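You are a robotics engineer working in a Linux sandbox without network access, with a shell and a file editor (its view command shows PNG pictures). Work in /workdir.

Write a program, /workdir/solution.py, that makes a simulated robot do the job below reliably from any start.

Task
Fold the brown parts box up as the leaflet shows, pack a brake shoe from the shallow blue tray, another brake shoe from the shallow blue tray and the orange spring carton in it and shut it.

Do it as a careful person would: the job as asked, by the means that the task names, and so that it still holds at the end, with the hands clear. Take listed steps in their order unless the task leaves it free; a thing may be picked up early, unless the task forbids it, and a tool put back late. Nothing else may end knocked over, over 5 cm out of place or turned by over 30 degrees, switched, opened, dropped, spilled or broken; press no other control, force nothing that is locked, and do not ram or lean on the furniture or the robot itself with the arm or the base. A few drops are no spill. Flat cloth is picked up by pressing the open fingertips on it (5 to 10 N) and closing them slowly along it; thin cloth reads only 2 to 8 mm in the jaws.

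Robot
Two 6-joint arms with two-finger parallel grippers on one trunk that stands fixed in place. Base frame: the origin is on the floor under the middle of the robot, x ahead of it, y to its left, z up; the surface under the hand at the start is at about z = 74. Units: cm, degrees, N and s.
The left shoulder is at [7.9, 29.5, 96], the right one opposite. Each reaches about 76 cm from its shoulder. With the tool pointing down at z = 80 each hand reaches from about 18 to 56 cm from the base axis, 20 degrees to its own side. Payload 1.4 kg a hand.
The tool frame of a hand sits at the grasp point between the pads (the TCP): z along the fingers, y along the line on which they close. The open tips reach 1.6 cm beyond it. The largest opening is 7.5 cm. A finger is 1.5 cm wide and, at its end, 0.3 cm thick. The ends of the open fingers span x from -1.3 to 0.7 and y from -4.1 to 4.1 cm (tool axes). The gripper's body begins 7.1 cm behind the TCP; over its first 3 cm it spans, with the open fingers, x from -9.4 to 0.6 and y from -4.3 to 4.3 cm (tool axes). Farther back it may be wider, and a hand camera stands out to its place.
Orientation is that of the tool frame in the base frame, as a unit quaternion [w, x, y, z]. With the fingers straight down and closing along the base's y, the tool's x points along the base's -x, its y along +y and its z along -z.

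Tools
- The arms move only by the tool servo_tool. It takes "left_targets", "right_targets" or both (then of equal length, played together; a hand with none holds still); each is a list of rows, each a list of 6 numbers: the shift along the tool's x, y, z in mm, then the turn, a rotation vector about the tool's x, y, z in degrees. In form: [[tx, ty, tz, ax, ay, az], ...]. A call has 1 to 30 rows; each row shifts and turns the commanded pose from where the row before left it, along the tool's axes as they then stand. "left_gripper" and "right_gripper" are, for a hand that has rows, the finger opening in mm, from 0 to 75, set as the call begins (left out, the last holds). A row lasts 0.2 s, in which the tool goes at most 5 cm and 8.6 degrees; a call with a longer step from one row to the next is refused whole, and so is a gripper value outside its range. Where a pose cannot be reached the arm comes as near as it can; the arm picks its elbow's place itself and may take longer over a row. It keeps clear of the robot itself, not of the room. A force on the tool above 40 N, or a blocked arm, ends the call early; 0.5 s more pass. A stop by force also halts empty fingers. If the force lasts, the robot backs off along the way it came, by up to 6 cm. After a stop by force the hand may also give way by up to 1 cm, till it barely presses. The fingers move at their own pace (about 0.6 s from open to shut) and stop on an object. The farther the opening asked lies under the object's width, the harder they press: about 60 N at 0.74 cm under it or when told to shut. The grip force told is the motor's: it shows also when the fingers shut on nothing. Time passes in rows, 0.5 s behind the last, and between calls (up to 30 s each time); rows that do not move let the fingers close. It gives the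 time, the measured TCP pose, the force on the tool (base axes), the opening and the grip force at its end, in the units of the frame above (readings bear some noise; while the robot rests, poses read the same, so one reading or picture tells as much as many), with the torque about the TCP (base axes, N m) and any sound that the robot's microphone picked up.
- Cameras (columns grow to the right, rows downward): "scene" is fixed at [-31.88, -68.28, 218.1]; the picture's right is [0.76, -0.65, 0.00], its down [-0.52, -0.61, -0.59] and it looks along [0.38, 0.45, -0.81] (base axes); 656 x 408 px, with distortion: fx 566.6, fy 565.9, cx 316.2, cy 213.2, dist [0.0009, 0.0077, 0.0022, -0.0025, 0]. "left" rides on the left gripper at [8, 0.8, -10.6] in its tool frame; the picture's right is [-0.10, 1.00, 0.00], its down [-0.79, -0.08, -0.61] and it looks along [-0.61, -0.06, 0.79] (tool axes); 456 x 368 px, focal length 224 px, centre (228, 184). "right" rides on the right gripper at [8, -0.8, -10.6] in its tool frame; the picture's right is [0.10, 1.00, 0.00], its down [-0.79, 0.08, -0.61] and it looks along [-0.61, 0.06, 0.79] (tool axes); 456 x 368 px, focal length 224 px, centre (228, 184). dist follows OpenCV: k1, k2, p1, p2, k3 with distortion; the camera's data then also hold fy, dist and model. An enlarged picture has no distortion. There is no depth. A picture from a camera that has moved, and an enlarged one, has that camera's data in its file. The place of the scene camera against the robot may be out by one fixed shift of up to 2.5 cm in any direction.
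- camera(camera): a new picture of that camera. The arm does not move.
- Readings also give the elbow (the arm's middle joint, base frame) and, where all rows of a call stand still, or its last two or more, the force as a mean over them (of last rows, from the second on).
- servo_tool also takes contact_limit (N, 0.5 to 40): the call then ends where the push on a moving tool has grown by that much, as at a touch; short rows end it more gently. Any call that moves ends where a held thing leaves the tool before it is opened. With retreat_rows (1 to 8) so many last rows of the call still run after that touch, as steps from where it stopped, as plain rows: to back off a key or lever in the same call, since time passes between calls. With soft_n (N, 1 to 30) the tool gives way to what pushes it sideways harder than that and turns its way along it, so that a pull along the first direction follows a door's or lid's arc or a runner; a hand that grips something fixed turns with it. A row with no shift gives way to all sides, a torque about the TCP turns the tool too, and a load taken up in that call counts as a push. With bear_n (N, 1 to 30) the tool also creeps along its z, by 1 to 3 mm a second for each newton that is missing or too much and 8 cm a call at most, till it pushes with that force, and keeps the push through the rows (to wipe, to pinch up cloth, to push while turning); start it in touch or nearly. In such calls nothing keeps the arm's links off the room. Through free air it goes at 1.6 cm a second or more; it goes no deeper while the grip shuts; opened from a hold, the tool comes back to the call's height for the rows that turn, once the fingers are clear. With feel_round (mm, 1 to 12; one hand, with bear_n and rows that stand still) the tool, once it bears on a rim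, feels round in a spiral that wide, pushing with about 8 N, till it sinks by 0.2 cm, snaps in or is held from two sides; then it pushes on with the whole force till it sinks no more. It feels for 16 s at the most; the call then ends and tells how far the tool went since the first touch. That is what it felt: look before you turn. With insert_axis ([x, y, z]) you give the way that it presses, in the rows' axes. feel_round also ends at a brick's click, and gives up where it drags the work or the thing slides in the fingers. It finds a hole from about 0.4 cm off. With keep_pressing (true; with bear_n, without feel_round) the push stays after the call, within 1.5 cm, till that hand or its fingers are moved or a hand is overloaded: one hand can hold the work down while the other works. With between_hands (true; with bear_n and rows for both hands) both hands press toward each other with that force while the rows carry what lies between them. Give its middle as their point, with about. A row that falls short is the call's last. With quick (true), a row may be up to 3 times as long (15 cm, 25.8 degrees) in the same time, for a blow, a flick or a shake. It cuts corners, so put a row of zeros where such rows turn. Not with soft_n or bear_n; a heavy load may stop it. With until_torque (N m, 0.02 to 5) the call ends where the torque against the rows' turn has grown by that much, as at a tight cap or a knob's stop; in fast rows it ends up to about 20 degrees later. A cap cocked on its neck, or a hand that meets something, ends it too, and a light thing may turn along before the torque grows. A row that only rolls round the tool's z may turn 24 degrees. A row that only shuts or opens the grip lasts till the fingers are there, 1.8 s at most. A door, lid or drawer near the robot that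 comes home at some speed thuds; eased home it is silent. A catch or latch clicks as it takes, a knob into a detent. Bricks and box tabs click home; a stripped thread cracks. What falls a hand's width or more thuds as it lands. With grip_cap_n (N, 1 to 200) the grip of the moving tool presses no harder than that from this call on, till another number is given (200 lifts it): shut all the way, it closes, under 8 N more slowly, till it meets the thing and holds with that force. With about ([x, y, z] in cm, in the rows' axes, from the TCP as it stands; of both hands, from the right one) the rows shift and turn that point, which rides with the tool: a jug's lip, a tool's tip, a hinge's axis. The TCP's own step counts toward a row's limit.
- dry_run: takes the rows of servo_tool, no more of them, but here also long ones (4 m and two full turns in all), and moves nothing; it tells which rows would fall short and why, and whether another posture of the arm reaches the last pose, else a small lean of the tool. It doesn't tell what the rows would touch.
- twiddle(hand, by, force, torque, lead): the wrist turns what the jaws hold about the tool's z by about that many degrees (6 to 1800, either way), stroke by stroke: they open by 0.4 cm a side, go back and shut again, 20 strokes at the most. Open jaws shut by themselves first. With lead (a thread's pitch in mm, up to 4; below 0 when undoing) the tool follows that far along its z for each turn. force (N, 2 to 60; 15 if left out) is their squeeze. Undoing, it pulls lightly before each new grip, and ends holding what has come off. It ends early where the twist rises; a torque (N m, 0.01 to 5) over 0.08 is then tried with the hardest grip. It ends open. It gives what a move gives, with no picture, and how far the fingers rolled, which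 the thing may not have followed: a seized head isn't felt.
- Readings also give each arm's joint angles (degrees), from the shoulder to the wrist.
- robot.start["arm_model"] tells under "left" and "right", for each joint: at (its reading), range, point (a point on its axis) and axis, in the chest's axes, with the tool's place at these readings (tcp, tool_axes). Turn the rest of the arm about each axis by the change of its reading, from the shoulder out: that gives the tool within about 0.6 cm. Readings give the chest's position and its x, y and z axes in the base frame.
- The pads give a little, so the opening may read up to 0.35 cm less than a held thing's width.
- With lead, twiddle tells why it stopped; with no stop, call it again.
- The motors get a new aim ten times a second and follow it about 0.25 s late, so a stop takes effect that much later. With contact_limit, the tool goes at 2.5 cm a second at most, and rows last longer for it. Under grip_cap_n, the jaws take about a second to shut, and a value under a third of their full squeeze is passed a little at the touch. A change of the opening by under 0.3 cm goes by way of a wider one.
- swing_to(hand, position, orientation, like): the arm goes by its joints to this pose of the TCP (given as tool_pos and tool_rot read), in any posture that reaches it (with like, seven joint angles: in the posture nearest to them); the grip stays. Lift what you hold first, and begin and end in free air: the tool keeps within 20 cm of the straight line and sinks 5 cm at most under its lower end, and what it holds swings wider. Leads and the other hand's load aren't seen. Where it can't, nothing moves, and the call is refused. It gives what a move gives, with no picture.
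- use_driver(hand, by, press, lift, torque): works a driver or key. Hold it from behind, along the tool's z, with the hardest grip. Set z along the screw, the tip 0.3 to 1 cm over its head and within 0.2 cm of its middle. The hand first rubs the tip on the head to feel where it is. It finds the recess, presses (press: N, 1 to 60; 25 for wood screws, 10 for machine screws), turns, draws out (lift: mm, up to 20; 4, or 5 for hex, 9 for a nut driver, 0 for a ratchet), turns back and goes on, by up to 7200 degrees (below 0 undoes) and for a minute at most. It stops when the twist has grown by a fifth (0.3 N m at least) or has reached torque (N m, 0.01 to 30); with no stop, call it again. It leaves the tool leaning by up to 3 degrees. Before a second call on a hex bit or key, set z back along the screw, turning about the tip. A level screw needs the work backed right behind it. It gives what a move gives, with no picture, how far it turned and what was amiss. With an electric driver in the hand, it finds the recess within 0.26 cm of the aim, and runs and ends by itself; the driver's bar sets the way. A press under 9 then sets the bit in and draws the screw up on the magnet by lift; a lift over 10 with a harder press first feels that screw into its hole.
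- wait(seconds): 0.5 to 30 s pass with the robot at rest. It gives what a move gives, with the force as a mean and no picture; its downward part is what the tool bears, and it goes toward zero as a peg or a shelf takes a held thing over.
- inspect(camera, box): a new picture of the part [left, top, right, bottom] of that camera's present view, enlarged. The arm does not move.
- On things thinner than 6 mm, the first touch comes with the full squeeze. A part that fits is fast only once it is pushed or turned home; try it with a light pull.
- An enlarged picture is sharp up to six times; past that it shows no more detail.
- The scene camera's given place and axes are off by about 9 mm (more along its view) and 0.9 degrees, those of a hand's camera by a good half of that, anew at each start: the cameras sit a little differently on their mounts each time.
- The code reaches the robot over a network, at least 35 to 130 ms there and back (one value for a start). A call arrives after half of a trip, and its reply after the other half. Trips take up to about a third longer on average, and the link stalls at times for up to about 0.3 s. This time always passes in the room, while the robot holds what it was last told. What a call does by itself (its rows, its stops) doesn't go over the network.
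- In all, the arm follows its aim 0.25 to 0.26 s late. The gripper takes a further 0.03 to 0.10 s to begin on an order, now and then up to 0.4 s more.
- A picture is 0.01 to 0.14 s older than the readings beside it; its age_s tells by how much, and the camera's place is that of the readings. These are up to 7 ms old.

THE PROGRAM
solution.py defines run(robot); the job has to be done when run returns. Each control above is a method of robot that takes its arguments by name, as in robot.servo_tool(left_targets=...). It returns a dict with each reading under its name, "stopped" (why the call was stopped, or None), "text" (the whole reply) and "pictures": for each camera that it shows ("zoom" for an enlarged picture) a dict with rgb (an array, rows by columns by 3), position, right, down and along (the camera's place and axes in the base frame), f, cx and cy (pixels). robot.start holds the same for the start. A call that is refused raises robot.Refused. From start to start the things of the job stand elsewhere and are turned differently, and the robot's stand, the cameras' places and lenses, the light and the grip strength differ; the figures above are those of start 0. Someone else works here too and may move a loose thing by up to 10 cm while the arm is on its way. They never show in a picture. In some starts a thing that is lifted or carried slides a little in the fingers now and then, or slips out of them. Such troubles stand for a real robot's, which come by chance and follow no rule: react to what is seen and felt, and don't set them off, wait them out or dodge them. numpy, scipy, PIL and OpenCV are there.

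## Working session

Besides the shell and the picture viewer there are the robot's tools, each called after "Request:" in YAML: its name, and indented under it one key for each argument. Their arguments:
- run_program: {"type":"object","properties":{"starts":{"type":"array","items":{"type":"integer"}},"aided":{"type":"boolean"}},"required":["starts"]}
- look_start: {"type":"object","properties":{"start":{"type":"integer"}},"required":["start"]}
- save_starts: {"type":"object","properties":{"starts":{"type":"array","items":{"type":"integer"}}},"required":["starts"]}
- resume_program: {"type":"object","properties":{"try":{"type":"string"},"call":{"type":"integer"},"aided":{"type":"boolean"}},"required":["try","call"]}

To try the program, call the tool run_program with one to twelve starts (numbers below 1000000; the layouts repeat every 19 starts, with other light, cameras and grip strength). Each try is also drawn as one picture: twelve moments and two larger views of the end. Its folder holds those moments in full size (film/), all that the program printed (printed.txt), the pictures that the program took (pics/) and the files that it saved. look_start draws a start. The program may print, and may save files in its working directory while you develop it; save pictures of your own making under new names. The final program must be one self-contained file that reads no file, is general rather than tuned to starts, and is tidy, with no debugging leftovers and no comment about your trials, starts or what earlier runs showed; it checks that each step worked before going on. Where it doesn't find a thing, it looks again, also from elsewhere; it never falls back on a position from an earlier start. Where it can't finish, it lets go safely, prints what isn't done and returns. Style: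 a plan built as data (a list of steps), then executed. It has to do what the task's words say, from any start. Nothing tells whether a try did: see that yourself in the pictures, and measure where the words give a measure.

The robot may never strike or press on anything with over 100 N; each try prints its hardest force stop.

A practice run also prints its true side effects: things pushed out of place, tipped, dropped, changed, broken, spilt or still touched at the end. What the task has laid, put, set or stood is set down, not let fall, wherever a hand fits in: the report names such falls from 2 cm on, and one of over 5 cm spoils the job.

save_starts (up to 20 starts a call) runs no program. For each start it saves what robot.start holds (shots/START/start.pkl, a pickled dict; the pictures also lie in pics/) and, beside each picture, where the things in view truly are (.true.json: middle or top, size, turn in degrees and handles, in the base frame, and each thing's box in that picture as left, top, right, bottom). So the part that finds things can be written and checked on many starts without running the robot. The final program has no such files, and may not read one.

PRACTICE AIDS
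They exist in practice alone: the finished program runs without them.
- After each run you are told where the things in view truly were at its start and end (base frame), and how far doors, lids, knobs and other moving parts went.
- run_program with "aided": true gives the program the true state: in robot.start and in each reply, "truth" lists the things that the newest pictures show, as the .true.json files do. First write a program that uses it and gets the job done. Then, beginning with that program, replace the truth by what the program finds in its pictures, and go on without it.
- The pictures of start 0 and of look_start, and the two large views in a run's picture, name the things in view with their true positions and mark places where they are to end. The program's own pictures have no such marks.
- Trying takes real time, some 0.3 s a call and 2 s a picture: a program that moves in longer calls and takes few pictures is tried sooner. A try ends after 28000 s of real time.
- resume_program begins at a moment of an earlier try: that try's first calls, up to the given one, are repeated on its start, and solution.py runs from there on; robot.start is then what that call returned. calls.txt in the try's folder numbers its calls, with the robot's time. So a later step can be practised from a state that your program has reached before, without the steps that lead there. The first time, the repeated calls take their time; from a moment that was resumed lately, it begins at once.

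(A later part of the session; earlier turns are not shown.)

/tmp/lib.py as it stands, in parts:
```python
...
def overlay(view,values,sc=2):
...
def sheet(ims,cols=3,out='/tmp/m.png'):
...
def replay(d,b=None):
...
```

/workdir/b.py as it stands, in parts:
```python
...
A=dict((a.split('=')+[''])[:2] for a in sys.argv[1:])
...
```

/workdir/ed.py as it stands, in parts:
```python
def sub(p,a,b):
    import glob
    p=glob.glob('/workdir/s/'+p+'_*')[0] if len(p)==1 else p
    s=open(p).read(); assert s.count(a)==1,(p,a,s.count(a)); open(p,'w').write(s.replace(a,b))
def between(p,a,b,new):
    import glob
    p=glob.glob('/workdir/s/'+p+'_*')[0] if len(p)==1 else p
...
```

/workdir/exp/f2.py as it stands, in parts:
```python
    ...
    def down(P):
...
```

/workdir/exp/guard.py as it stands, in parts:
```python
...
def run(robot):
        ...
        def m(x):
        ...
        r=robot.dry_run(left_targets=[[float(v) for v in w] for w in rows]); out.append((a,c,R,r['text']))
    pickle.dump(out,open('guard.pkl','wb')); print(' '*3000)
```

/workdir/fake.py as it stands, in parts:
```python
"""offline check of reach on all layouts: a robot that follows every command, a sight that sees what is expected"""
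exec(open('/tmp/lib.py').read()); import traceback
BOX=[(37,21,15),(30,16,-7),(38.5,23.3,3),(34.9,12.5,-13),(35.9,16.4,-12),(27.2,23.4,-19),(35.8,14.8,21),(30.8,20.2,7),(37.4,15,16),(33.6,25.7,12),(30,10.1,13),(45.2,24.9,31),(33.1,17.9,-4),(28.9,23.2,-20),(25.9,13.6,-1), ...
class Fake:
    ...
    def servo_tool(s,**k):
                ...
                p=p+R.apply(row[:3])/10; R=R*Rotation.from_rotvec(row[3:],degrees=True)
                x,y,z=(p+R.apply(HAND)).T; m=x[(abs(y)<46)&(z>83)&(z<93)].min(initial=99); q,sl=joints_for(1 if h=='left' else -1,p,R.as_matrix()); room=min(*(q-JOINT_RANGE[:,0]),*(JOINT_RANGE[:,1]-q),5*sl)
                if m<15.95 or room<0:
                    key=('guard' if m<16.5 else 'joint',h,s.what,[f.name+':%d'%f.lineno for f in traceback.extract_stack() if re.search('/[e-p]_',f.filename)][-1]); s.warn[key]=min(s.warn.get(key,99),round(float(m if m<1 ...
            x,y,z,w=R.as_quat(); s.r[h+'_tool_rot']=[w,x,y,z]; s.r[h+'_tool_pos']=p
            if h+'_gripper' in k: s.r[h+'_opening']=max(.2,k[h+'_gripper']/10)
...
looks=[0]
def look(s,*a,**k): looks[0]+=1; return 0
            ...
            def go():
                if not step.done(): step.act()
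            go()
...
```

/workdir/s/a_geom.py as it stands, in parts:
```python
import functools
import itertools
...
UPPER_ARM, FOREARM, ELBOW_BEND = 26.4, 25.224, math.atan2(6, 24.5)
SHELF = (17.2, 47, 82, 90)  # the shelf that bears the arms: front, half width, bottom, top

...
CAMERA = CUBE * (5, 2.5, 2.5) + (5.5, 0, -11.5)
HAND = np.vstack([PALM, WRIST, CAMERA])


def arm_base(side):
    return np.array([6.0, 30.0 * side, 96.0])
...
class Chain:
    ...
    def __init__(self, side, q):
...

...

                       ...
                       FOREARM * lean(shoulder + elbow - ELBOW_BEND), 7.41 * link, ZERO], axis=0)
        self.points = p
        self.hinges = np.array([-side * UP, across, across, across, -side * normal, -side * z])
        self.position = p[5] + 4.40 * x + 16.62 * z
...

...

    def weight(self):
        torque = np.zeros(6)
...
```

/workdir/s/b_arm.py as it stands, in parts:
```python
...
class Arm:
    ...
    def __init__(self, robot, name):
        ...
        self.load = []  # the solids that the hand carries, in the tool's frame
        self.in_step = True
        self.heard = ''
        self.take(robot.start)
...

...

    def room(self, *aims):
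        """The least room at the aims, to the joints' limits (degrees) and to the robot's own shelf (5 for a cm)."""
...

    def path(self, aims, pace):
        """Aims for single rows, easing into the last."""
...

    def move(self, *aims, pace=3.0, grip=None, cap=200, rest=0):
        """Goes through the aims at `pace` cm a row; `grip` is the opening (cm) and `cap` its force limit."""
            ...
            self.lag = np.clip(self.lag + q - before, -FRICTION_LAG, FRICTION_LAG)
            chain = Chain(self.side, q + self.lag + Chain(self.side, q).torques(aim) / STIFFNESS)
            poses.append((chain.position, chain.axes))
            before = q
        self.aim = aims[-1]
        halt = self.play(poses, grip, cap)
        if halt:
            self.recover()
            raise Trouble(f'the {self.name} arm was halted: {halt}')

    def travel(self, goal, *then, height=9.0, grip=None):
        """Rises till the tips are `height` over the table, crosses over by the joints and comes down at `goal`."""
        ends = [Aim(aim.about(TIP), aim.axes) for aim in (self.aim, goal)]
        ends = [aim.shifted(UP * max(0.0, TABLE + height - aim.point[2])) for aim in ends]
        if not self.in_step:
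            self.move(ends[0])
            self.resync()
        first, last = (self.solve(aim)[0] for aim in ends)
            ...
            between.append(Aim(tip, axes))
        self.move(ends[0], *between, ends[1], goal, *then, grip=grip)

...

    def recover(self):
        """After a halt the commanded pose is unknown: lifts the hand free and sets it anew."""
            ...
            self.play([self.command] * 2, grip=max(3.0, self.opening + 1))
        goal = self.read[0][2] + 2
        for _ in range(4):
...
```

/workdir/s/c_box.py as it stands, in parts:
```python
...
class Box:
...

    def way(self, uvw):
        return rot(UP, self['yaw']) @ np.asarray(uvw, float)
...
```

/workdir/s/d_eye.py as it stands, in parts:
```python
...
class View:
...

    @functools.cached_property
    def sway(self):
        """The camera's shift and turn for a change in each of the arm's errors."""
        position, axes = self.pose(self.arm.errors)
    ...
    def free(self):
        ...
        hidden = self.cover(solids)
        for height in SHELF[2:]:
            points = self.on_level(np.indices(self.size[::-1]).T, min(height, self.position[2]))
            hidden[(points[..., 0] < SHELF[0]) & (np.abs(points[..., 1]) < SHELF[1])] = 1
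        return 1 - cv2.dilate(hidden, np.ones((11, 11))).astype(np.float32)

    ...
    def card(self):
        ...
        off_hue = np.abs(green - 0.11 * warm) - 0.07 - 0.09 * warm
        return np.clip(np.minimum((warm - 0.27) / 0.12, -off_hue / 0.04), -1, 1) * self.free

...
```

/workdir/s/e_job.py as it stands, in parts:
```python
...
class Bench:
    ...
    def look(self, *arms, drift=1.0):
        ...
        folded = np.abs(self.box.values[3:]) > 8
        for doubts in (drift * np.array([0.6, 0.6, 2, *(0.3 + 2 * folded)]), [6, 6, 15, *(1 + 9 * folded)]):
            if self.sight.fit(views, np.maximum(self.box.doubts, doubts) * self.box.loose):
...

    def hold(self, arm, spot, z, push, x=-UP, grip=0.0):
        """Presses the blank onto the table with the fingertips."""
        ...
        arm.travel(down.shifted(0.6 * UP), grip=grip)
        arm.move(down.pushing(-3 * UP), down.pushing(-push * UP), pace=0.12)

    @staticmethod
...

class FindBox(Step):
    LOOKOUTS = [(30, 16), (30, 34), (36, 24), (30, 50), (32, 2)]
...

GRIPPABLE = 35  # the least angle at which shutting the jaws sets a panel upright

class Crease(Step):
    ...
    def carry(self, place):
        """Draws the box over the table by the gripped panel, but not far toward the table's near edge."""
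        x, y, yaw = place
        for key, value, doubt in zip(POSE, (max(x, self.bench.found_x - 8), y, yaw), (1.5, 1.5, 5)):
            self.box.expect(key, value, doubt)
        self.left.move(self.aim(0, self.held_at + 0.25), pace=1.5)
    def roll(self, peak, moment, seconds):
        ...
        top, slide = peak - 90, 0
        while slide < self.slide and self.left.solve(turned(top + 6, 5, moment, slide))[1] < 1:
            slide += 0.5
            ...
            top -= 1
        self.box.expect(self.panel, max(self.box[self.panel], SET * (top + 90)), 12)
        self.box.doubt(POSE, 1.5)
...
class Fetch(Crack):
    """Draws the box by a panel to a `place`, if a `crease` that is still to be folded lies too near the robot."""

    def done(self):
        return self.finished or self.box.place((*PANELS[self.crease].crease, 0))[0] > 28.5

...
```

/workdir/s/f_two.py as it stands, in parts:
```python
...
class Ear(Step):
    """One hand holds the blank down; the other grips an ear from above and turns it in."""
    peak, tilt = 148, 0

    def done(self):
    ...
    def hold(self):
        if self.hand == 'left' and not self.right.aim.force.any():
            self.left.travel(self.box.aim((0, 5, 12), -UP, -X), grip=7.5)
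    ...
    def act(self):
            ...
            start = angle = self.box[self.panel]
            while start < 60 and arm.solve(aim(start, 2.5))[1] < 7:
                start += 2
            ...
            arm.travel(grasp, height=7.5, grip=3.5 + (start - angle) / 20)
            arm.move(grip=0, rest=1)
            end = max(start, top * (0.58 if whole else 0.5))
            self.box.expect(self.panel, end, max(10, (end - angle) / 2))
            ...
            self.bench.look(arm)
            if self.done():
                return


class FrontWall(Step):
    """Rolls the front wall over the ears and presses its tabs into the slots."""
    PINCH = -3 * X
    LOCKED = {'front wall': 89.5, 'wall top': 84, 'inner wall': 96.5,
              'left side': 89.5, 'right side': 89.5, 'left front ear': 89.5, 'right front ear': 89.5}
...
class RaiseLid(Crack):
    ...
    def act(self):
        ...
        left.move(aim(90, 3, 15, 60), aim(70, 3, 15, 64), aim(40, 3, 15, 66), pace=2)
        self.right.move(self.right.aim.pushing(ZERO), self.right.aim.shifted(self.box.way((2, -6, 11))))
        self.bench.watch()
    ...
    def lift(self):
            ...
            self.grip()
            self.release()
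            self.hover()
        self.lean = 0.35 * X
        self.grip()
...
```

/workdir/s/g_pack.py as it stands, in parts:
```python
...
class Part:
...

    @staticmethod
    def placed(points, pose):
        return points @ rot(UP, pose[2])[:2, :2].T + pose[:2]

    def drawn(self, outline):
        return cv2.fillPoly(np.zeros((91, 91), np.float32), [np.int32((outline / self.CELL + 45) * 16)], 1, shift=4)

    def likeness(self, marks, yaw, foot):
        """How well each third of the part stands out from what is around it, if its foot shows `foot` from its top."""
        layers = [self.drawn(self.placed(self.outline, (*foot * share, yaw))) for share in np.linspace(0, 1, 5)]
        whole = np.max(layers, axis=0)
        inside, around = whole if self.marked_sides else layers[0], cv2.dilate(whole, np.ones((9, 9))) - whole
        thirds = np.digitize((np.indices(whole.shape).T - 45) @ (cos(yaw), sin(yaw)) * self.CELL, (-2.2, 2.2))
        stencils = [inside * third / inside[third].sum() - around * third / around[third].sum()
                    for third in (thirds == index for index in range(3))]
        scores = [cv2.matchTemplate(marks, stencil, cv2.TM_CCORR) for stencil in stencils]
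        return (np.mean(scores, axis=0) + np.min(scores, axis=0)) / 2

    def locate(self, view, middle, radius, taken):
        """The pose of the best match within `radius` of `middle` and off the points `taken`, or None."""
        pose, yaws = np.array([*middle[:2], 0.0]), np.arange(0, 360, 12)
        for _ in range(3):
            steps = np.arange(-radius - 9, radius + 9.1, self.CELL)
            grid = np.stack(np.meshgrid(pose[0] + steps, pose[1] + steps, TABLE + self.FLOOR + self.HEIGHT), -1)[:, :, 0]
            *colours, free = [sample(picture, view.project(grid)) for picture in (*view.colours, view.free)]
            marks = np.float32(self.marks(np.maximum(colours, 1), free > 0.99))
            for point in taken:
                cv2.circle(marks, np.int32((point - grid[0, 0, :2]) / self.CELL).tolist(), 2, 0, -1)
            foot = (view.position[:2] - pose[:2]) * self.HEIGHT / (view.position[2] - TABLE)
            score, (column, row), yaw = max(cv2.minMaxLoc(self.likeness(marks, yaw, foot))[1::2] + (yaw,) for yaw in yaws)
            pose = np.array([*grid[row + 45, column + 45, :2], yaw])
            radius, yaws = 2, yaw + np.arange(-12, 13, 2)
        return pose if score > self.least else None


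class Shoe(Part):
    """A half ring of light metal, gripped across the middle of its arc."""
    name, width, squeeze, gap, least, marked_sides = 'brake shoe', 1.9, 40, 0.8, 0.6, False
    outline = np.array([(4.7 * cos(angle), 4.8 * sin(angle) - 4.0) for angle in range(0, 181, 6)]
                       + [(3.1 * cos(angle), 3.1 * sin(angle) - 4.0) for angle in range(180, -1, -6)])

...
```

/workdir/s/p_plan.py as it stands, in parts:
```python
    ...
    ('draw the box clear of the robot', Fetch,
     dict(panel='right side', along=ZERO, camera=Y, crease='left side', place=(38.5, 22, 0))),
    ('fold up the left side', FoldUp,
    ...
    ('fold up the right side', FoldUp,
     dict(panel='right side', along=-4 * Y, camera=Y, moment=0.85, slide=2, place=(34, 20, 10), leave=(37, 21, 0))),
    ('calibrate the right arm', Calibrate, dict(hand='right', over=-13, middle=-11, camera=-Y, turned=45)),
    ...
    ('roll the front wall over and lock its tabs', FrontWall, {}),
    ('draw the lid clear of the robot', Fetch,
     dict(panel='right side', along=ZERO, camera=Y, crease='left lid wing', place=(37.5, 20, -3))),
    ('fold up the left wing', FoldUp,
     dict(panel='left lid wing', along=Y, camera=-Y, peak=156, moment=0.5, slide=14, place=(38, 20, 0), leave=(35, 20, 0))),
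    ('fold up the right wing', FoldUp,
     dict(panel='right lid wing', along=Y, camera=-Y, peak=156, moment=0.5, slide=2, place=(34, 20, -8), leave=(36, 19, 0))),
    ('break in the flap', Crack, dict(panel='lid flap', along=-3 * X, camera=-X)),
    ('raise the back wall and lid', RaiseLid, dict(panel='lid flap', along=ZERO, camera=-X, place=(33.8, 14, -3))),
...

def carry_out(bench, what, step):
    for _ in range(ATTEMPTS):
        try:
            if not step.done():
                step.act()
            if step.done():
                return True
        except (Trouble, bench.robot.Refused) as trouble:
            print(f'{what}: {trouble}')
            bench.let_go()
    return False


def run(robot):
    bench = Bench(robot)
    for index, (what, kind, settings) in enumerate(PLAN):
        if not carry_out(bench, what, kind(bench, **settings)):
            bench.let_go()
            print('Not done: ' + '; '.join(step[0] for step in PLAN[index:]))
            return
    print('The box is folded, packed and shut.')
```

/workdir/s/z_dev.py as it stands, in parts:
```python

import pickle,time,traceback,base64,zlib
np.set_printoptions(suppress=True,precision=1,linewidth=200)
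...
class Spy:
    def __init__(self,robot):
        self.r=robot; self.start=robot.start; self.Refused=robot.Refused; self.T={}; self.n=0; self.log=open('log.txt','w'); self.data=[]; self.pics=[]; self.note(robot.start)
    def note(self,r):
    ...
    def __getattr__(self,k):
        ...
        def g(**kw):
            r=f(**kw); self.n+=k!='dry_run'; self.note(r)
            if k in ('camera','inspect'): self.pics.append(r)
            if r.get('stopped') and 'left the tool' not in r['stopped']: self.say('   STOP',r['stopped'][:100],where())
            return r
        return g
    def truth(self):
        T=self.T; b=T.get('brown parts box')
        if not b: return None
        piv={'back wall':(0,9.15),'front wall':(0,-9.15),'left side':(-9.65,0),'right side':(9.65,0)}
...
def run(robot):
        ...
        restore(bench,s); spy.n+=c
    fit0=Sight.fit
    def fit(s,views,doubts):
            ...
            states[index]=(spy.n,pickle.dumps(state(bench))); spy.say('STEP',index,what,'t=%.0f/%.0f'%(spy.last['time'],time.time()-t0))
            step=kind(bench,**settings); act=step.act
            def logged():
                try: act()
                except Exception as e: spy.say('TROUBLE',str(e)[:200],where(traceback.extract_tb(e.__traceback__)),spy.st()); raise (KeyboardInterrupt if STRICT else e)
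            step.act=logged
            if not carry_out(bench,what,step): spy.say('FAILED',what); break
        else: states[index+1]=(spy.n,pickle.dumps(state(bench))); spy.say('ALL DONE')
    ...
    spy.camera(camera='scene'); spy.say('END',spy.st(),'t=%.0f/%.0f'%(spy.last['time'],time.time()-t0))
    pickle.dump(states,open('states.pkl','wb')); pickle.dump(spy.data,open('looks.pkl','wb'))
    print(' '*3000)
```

```bash
cd /workdir
python3 - <<'E'
from ed import *
sub('a',"SHELF = (17.2, 47, 82, 90)  # the shelf that bears the arms: front, half width, bottom, top","SHELF = (16.75, 43, 80.2, 85.6)  # the shelf that bears the arms: front, half width, bottom, top")
sub('a',"HAND = np.vstack([PALM, WRIST, CAMERA])\n","""HAND = np.vstack([PALM, WRIST, CAMERA])
BALLS = np.array([(8.2, 0, -12, 1.8), (-7.5, 0, -7.9, 3.9), (-3.8, 0, -17, 2.7), (-1.7, 0, -7.1, 3.7), (-0.55, 0, -2.9, 2.05),
                  (0, 0, 1, 0.8)])  # middles and radii of what the robot keeps clear of itself
""")
sub('a',"        self.points = p\n","        self.side, self.points = side, p\n")
sub('a',"    def weight(self):",'''    def clearance(self):
        """How far the hand and wrist are from the robot's shelf and shoulder."""
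        middles = np.vstack([self.position + BALLS[:, :3] @ self.axes.T, self.points[3]])
        x, y, z = middles.T
        beyond = np.array([x - SHELF[0], np.abs(y) - SHELF[1], np.maximum(SHELF[2] - z, z - SHELF[3])])
        shelf = np.linalg.norm(np.maximum(beyond, 0), axis=0) + np.minimum(beyond.max(axis=0), 0)
        shoulder = np.linalg.norm(middles - arm_base(self.side), axis=1) - 7
        return np.min(np.minimum(shelf, shoulder) - np.append(BALLS[:, 3], 4.2))

    def weight(self):''')
between('b',"    def room(self","    def path(",'''    def motors(self, q, aim):
        """The arm as it has to be commanded, so that at the readings `q` it bears on the work as `aim` asks."""
        return Chain(self.side, q + self.lag + Chain(self.side, q).torques(aim) / STIFFNESS)

    def room(self, *aims):
        """The least room at the aims, to the joints' limits (degrees) and to the robot's own body (4 for a cm)."""
        return min(min(room, 4 * self.motors(q, aim).clearance()) for aim in aims for q, room in [self.solve(aim)])

''')
sub('b',"chain = Chain(self.side, q + self.lag + Chain(self.side, q).torques(aim) / STIFFNESS)","chain = self.motors(q, aim)")
between('fake.py',"                x,y,z=(p+R.apply(HAND)).T","            x,y,z,w=R.as_quat()","""                q,sl=joints_for(1 if h=='left' else -1,p,R.as_matrix()); m=Chain(1 if h=='left' else -1,q).clearance(); room=min(*(q-JOINT_RANGE[:,0]),*(JOINT_RANGE[:,1]-q),5*sl)
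                if m<.6 or room<0:
                    key=('guard' if m<.6 else 'joint',h,s.what,[f.name+':%d'%f.lineno for f in traceback.extract_stack() if re.search('/[e-p]_',f.filename)][-1]); s.warn[key]=min(s.warn.get(key,99),round(float(m if m<.6 else room),1))
""")
between('d',"        for height in SHELF[2:]:","        return 1 - cv2.dilate(hidden","""        for height in (SHELF[2], SHELF[3] + 4):
            points = self.on_level(np.indices(self.size[::-1]).T, min(height, self.position[2]))
            hidden[(points[..., 0] < SHELF[0] + 0.5 + self.arm.errors[6]) & (np.abs(points[..., 1]) < SHELF[1] + 4)] = 1
""")
between('d',"        return np.clip(np.minimum((warm - 0.27)","\n\n    @functools","""        typical = np.median(np.append(warm[(warm > 0.33) & (off_hue < 0) & (self.free > 0)], [0.46] * 500))
        return np.clip(np.minimum((warm - min(typical, 0.58) + 0.17) / 0.11, -off_hue / 0.04), -1, 1) * self.free""")
E
cat > /tmp/t1.py <<'E'
exec(open('/tmp/lib.py').read())
ims=[]
for t in ('087_start23','087_start34'):
  L=looks(t); F=[d for d in L if not d['ok']]
  for d in F[::2]:
    b,V=replay(d); print(b.sight.fit(V,d['doubts']),np.array(b.sight.quality),end=' ')
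ims=[cv2.resize(overlay(v,b.box.values),None,fx=.62,fy=.62,interpolation=cv2.INTER_AREA) for v in V]; print(b.left.errors)
sheet(ims,2)
E
python3 /tmp/t1.py; python3 fake.py "[0,15]"| sed 's/\.\]/]/g; s/\. / /g; s/  */ /g' | cut -c1-530
```

```text
True [  1.     0.88 321.  ] True [  1.     0.94 253.  ] True [  1.     0.91 420.  ] True [  1.     0.92 282.  ] True [  0.98   0.84 414.  ] True [  1.     0.91 307.  ] True [  1.     0.92 293.  ] False [ 0.88  0.85 92.  ] [ 0.02 -0.08 -0.15 -5.46 -2.63 -1.2  -0.02  0.01  0.1  -0.19  0.13  0.38  0.02  0.13  0.02]
0 406 10 8 [ 34 -13] p8 x[-0 -9] u-4.2 v-1.0 y-25; [ 44 -13] p8 x[-1 9] u-1.0 v-1.5 y-22; [ 23 -13] p0 x[-0 -9] u-5.2 v-2.5 y-14; {('guard', 'right', 'roll the front wall over and lock its tabs', 'pinch:129'): 0.3, ('guard', 'left', 'fold up the left wing', 'roll:226'): 0.6}
15 405 11 8 [ 31 -16] p8 x[-9 -0] u-4.2 v-1.0 y-21; [ 32 -26] p12 x[-9 -1] u0.6 v-1.0 y-31; [29 -5] p16 x[-9 -0] u5.0 v-2.5 y-10; {('guard', 'left', 'calibrate the left arm', 'act:123'): 0.2, ('guard', 'left', 'draw the box clear of the robot', 'hover:29'): -0.5, ('guard', 'right', 'roll the front wall over and lock its tabs', 'pinch:129'): 0.3, ('guard', 'left', 'fold up the left wing', 'roll:226'): 0.6}
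```

View /tmp/m.png

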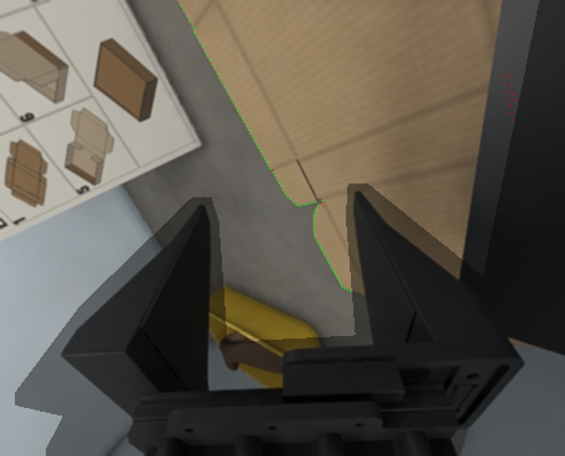

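```bash
cd /workdir; python3 - <<'E'
from ed import *
sub('d',"SHELF[0] + 0.5 + self.arm.errors[6]","SHELF[0] + 2")
between('b',"    def move(self","        self.aim = aims[-1]",'''    def move(self, *aims, via=(), pace=3.0, grip=None, cap=200, rest=0):
        """Goes roughly `via` some places, then through the aims, at `pace` cm a row; `cap` limits the grip's force."""
        aims = aims or (self.aim,)
        if min(self.solve(aim)[1] for aim in aims) < -2:
            raise Trouble(f'the {self.name} hand cannot reach its place')
        before, poses = self.solve(self.aim)[0], []
        for aim in self.path((*via, *aims), pace) + [aims[-1]] * rest:
            for dodge in np.arange(0, 6, 0.3):
                q = np.clip(self.solve(aim._replace(point=aim.point + dodge * X))[0], *(JOINT_RANGE + (0.5, -0.5)).T)
                if self.motors(q, aim).clearance() > 0.6:
                    break
            self.lag = np.clip(self.lag + q - before, -FRICTION_LAG, FRICTION_LAG)
            chain = self.motors(q, aim)
            poses.append((chain.position, chain.axes))
            before = q
''')
sub('b',"            self.move(ends[0])\n            self.resync()","            self.recover(opening=0)")
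sub('b',"self.move(ends[0], *between, ends[1], goal, *then, grip=grip)","self.move(goal, *then, via=(ends[0], *between, ends[1]), grip=grip)")
sub('b',"""        if not self.in_step:
            self.recover(opening=0)
""","")
sub('b',"        ends = [Aim(aim.about(TIP)","        if not self.in_step:\n            self.recover()\n        ends = [Aim(aim.about(TIP)")
sub('b',"""        if halt:
            self.recover()
""","""        if halt:
            self.command = self.read
            self.loosen()
            self.recover()
""")
between('b',"    def recover(self):","        goal = self.read",'''    def loosen(self):
        """Lets go of any card between the fingers."""
        if not self.load and not self.pinning and self.opening < 6:
            self.play([self.command] * 2, grip=max(2.5, self.opening + 1))

    def recover(self):
        """After a halt the commanded pose is unknown: lifts the hand free and sets it anew."""
        if not self.in_step:
            self.command = self.read
        self.pinning = False
''')
sub('b',"        self.in_step = True\n        self.heard","        self.in_step, self.pinning = True, False\n        self.heard")
sub('e',"        arm.move(down.pushing(-3 * UP), down.pushing(-push * UP), pace=0.12)\n","        arm.pinning = True\n        arm.move(down.pushing(-3 * UP), down.pushing(-push * UP), pace=0.12)\n")
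between('e',"    @staticmethod\n    def lift_off","class FindBox",'''    @staticmethod
    def lift_off(arm, by):
        arm.pinning = False
        if arm.aim.force.any():
            arm.move(arm.aim.pushing(ZERO), arm.aim.shifted(by))

    def let_go(self):
        for arm in self.arms:
            if arm.in_step and arm.aim.force.any():
                with contextlib.suppress(Trouble):
                    arm.move(arm.aim.shifted(ZERO))
            arm.loosen()
            arm.recover()

    def survey(self):
        """Takes both hands up and looks for the box, from one place after another."""
        self.watch()
        for shift in ((0, 8), (0, 20), (5, 0), (0, 32)):
            x, y = np.clip(self.box.values[:2] + shift, (29, 10), (41, 50))
            self.left.travel(Aim(np.array([x, y, TABLE + 18]), axes_from(-UP, -X)), height=self.box.height() + 4, grip=7.5)
            with contextlib.suppress(Trouble):
                return self.look()
        raise Trouble('the box is not to be made out')


class Step:
    """A part of the job, which `act` does and `done` checks; `at` is where the box has to lie for it."""
    at = None

    def __init__(self, bench, **settings):
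        self.bench, self.box, self.left, self.right = bench, bench.box, bench.left, bench.right
        self.finished = False
        vars(self).update(settings)

    def done(self):
        return self.finished

    def misplaced(self):
        return self.at and np.any(np.abs(self.box.values[:3] - self.bench.allowed(self.at)) > (2.2, 2.5, 7))

    def prepare(self):
        if self.misplaced():
            for arm in self.bench.arms:
                self.bench.lift_off(arm, 4 * UP)
            self.bench.watch()
            Fetch(self.bench, panel='right side', along=ZERO, camera=Y, place=self.at).act()

    def wait(self, seconds):
        self.bench.robot.wait(seconds=seconds)


''')
sub('e',"    def hold(self, arm",'''    def allowed(self, place):
        """The place, but not much nearer to the table's edge than the box was found."""
        return max(place[0], self.found_x - 8), place[1], place[2]

    def hold(self, arm''')
between('e','        """Draws the box over the table by the gripped','            self.box.expect(key, value, doubt)','''        """Draws the box over the table by the gripped panel."""
        for key, value, doubt in zip(POSE, self.bench.allowed(place), (1.5, 1.5, 5)):
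''')
sub('a',"import functools","import contextlib\nimport functools")
sub('c',"    def way(self, uvw):","    def height(self):\n        return Shape(self.values).points[:, 2].max() - TABLE\n\n    def way(self, uvw):")
import re
s=open('s/f_two.py').read(); s=re.sub(r"lift_off\(([a-z.]+), (\d)\)",r"lift_off(\1, \2 * UP)",s).replace("1 * UP)","UP)"); open('s/f_two.py','w').write(s)
sub('f',"self.right.move(self.right.aim.pushing(ZERO), self.right.aim.shifted(self.box.way((2, -6, 11))))","self.bench.lift_off(self.right, self.box.way((2, -6, 11)))")
sub('e',"*(0.3 + 2 * folded)]","*(0.3 + 1.2 * folded)]")
# grip gently first
sub('e',"        arm.move(grip=0, rest=1)\n        self.held_at","""        if angle < 48:
            arm.move(grip=0, cap=26, rest=4)
        if angle >= 48 or arm.opening < 1.2:
            arm.move(grip=0, rest=1)
        if arm.opening > 1.2:
            raise Trouble(f'the jaws did not shut on the {self.panel}')
        self.held_at""")
sub('e',"GRIPPABLE = 35","GRIPPABLE = 38")
between('e',"        while slide < self.slide and","        self.box.expect(self.panel, max(self.box","""        for _ in range(2 * self.slide):
            if self.left.solve(turned(top + 6, 5, moment, slide))[1] < 1:
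                slide += 0.5 * (self.left.clearance(*[turned(top * share, 5, moment, slide + 0.5) for share in (0.6, 1)]) > 0.7)
        while top > 20 and self.left.solve(turned(top, 9 * moment, moment, slide))[1] < 1:
            top -= 1
""")
between('b',"    def room(self","    def path(",'''    def clearance(self, *aims):
        return min(self.motors(self.solve(aim)[0], aim).clearance() for aim in aims)

    def room(self, *aims):
        """The least room at the aims, to the joints' limits (degrees) and to the robot's own body (4 for a cm)."""
        return min(*(self.solve(aim)[1] for aim in aims), 4 * self.clearance(*aims))

''')
sub('f',"while start < 60 and arm.solve(aim(start, 2.5))[1] < 7:","while start < 60 and arm.room(aim(start, 2.5), aim(start, 5)) < 5:")
sub('f',"            arm.move(grip=0, rest=1)\n            end","            if not whole:\n                arm.move(grip=0, cap=20, rest=4)\n            arm.move(grip=0, rest=1)\n            end")
sub('f',"and not self.right.aim.force.any():","and not self.right.pinning:")
sub('f',"            if self.done():\n                return\n\n\nclass FrontWall","            if self.done() or self.misplaced():\n                return\n\n\nclass FrontWall")
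sub('f',"    peak, tilt = 148, 0\n","    at, peak, tilt = (37, 23, 0), 148, 0\n")
sub('f',">= 78",">= 73")
sub('f',"    PINCH = -3 * X\n","    at = (37, 23, 0)\n    PINCH = -3 * X\n")
between('p',"    ('draw the lid clear","    ('fold up the left wing'","")
sub('p',"leave=(37, 21, 0)","leave=(37, 23, 0)")
sub('p',"dict(panel='left lid wing', along=Y, camera=-Y, peak=156, moment=0.5, slide=14, place","dict(panel='left lid wing', along=Y, camera=-Y, peak=156, moment=0.5, slide=14,\n          at=(38.5, 20, 0), place")
sub('p',"along=-3 * X, camera=-X)","along=-3 * X, camera=-X, at=(36, 19, 0))")
between('p',"def carry_out","def run",'''def carry_out(bench, what, step):
    troubled = False
    for _ in range(ATTEMPTS):
        try:
            if troubled:
                bench.survey()
            troubled = False
            if not step.done():
                step.prepare()
                step.act()
            if step.done():
                return True
        except (Trouble, bench.robot.Refused) as trouble:
            print(f'{what}: {trouble}')
            bench.let_go()
            bench.box.doubts = np.minimum(2.5 * bench.box.doubts, 40)
            troubled = bench.found_x is not None
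    return False


''')
sub('e',"        return self.finished or self.box.place((*PANELS[self.crease].crease, 0))[0] > 28.5","        return self.finished or self.box.place((*PANELS['left side'].crease, 0))[0] > 28.5")
sub('e',"if a `crease` that is still to be folded lies too near the robot","if its left side lies too near the robot")
sub('p',"crease='left side', ","")
sub('e',"            self.release()\n            self.finished = True","            self.release()\n            self.hover()\n            self.finished = True")
# trace
sub('z',"            if k in ('camera','inspect'): self.pics.append(r)\n","""            if k in ('camera','inspect'): self.pics.append(r)
            elif self.bench:
                b=self.bench; A=[]
                for a in b.arms:
                    old=a.read,a.opening,a.heard; a.take(r); A.append((a.name+'_targets' in kw,b.box.local(a.aim.point),b.box.local(a.present(a.aim).point),a.opening,np.array(r[a.name+'_wrist_force']),rotvec(a.present(a.aim).axes@a.aim.axes.T))); a.read,a.opening,a.heard=old
                self.trace.append(dict(n=self.n,where=where(),truth=self.truth(),fresh=[k in self.now or k in POSE for k in STATE],tilt=self.T.get('brown parts box',{}).get('tilt'),belief=b.box.values.copy(),arms=A,parts=[(t['name'][:5],t['centre'],t['yaw'],t['tilt']) for t in self.all if 'shoe' in t['name'] or 'carton' in t['name']]))
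""")
sub('z',"self.pics=[];","self.pics=[]; self.bench=None; self.trace=[];")
sub('z',"    fit0=Sight.fit","    spy.bench=bench; fit0=Sight.fit")
sub('z',"pickle.dump(states,","pickle.dump(spy.trace,open('trace.pkl','wb')); pickle.dump(states,")
sub('z',"""            step=kind(bench,**settings); act=step.act
            def logged():
                try: act()
                except Exception as e: spy.say('TROUBLE',str(e)[:200],where(traceback.extract_tb(e.__traceback__)),spy.st()); raise (KeyboardInterrupt if STRICT else e)
            step.act=logged
""","""            step=kind(bench,**settings)
            def print(m):
                spy.say('TROUBLE',m.split(': ',1)[1][:200],where(traceback.extract_tb(sys.exc_info()[2])),spy.st())
                if STRICT: raise KeyboardInterrupt
""")
sub('z',"    print(' '*3000)","    P(' '*3000)")
sub('z',"import pickle,","import sys,pickle,")
sub('fake.py',"if not step.done(): step.act()","if not step.done(): step.prepare(); step.act()")
E
cat > tr.py <<'E'
#!/usr/bin/env python3
"""tr.py TRY a b "keys": trace of servo calls (truth, tip aim and miss, opening, force)"""
import sys,glob,pickle,re,numpy as np
K='x y yaw RS LS rfe lfe rbe lbe FW WT IW BW LID rw lw flap'.split(); f=lambda v,p=1:' '.join('%.*f'%(p,x) for x in v)
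for d in pickle.load(open(glob.glob(f'/workdir/runs/{sys.argv[1]}*')[0]+'/trace.pkl','rb')):
    if int(sys.argv[2])<=d['n']<=int(sys.argv[3]):
        w=[x for x in d['where'].split('>') if x.split(':')[0] not in ('move','travel','wait')][-1]; t=d['truth']; ks=sys.argv[4].split()
        print(d['n'],w,*([] if t is None else [f(t[:3]),'t%s'%d['tilt'] if d['tilt'] else '','|',*['%.0f%s'%(t[K.index(k)],'' if d['fresh'][K.index(k)] else '?') for k in ks if k in K]]),*['|%s %s d %s o%.1f'%(n,f(a[1]),f(a[2]-a[1]),a[3])+(' F '+f(a[4],0))*('F' in ks)+(' r '+f(a[5],0))*('r' in ks) for n,a in zip('LR',d['arms']) if a[0] or n in ks],*(d['parts'] if 'parts' in ks else []))
E
chmod +x tr.py; python3 fake.py "[0,11,15]"| sed 's/\.\]/]/g; s/\. / /g; s/  */ /g' | cut -c1-530; ./b.py
```

```text
0 416 10 8 [ 34 -13] p8 x[-0 -9] u-4.2 v-1.0 y-25; [ 44 -13] p8 x[-1 9] u-1.0 v-1.5 y-22; [ 23 -13] p0 x[-0 -9] u-5.2 v-2.5 y-14; 
11 408 10 9 [ 48 -12] p12 x[-2 -8] u-4.2 v-1.0 y-25; [ 58 -13] p24 x[-1 -8] u0.6 v-1.0 y-30; [38 -9] p20 x[-2 -8] u5.0 v-2.5 y-23; 
15 415 11 8 [ 31 -16] p8 x[-9 -0] u-4.2 v-1.0 y-21; [ 32 -26] p12 x[-9 -1] u0.6 v-1.0 y-31; [29 -5] p16 x[-9 -0] u5.0 v-2.5 y-10; 
```

```bash
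cd /workdir && ls && wc -l s/*.py solution.py
```

```text
__pycache__
b.py
ed.py
exp
fake.py
go.sh
last.sh
lg.py
lg.sh
lib.py
log.txt
mk.sh
mont.py
mx.sh
old
pics
runs
s
shots
solution.py
src
start0
tr.py
v
   153 s/a_geom.py
   198 s/b_arm.py
   159 s/c_box.py
   266 s/d_eye.py
   327 s/e_job.py
   308 s/f_two.py
   210 s/g_pack.py
    63 s/p_plan.py
    95 s/z_dev.py
  1783 solution.py
  3562 total
```

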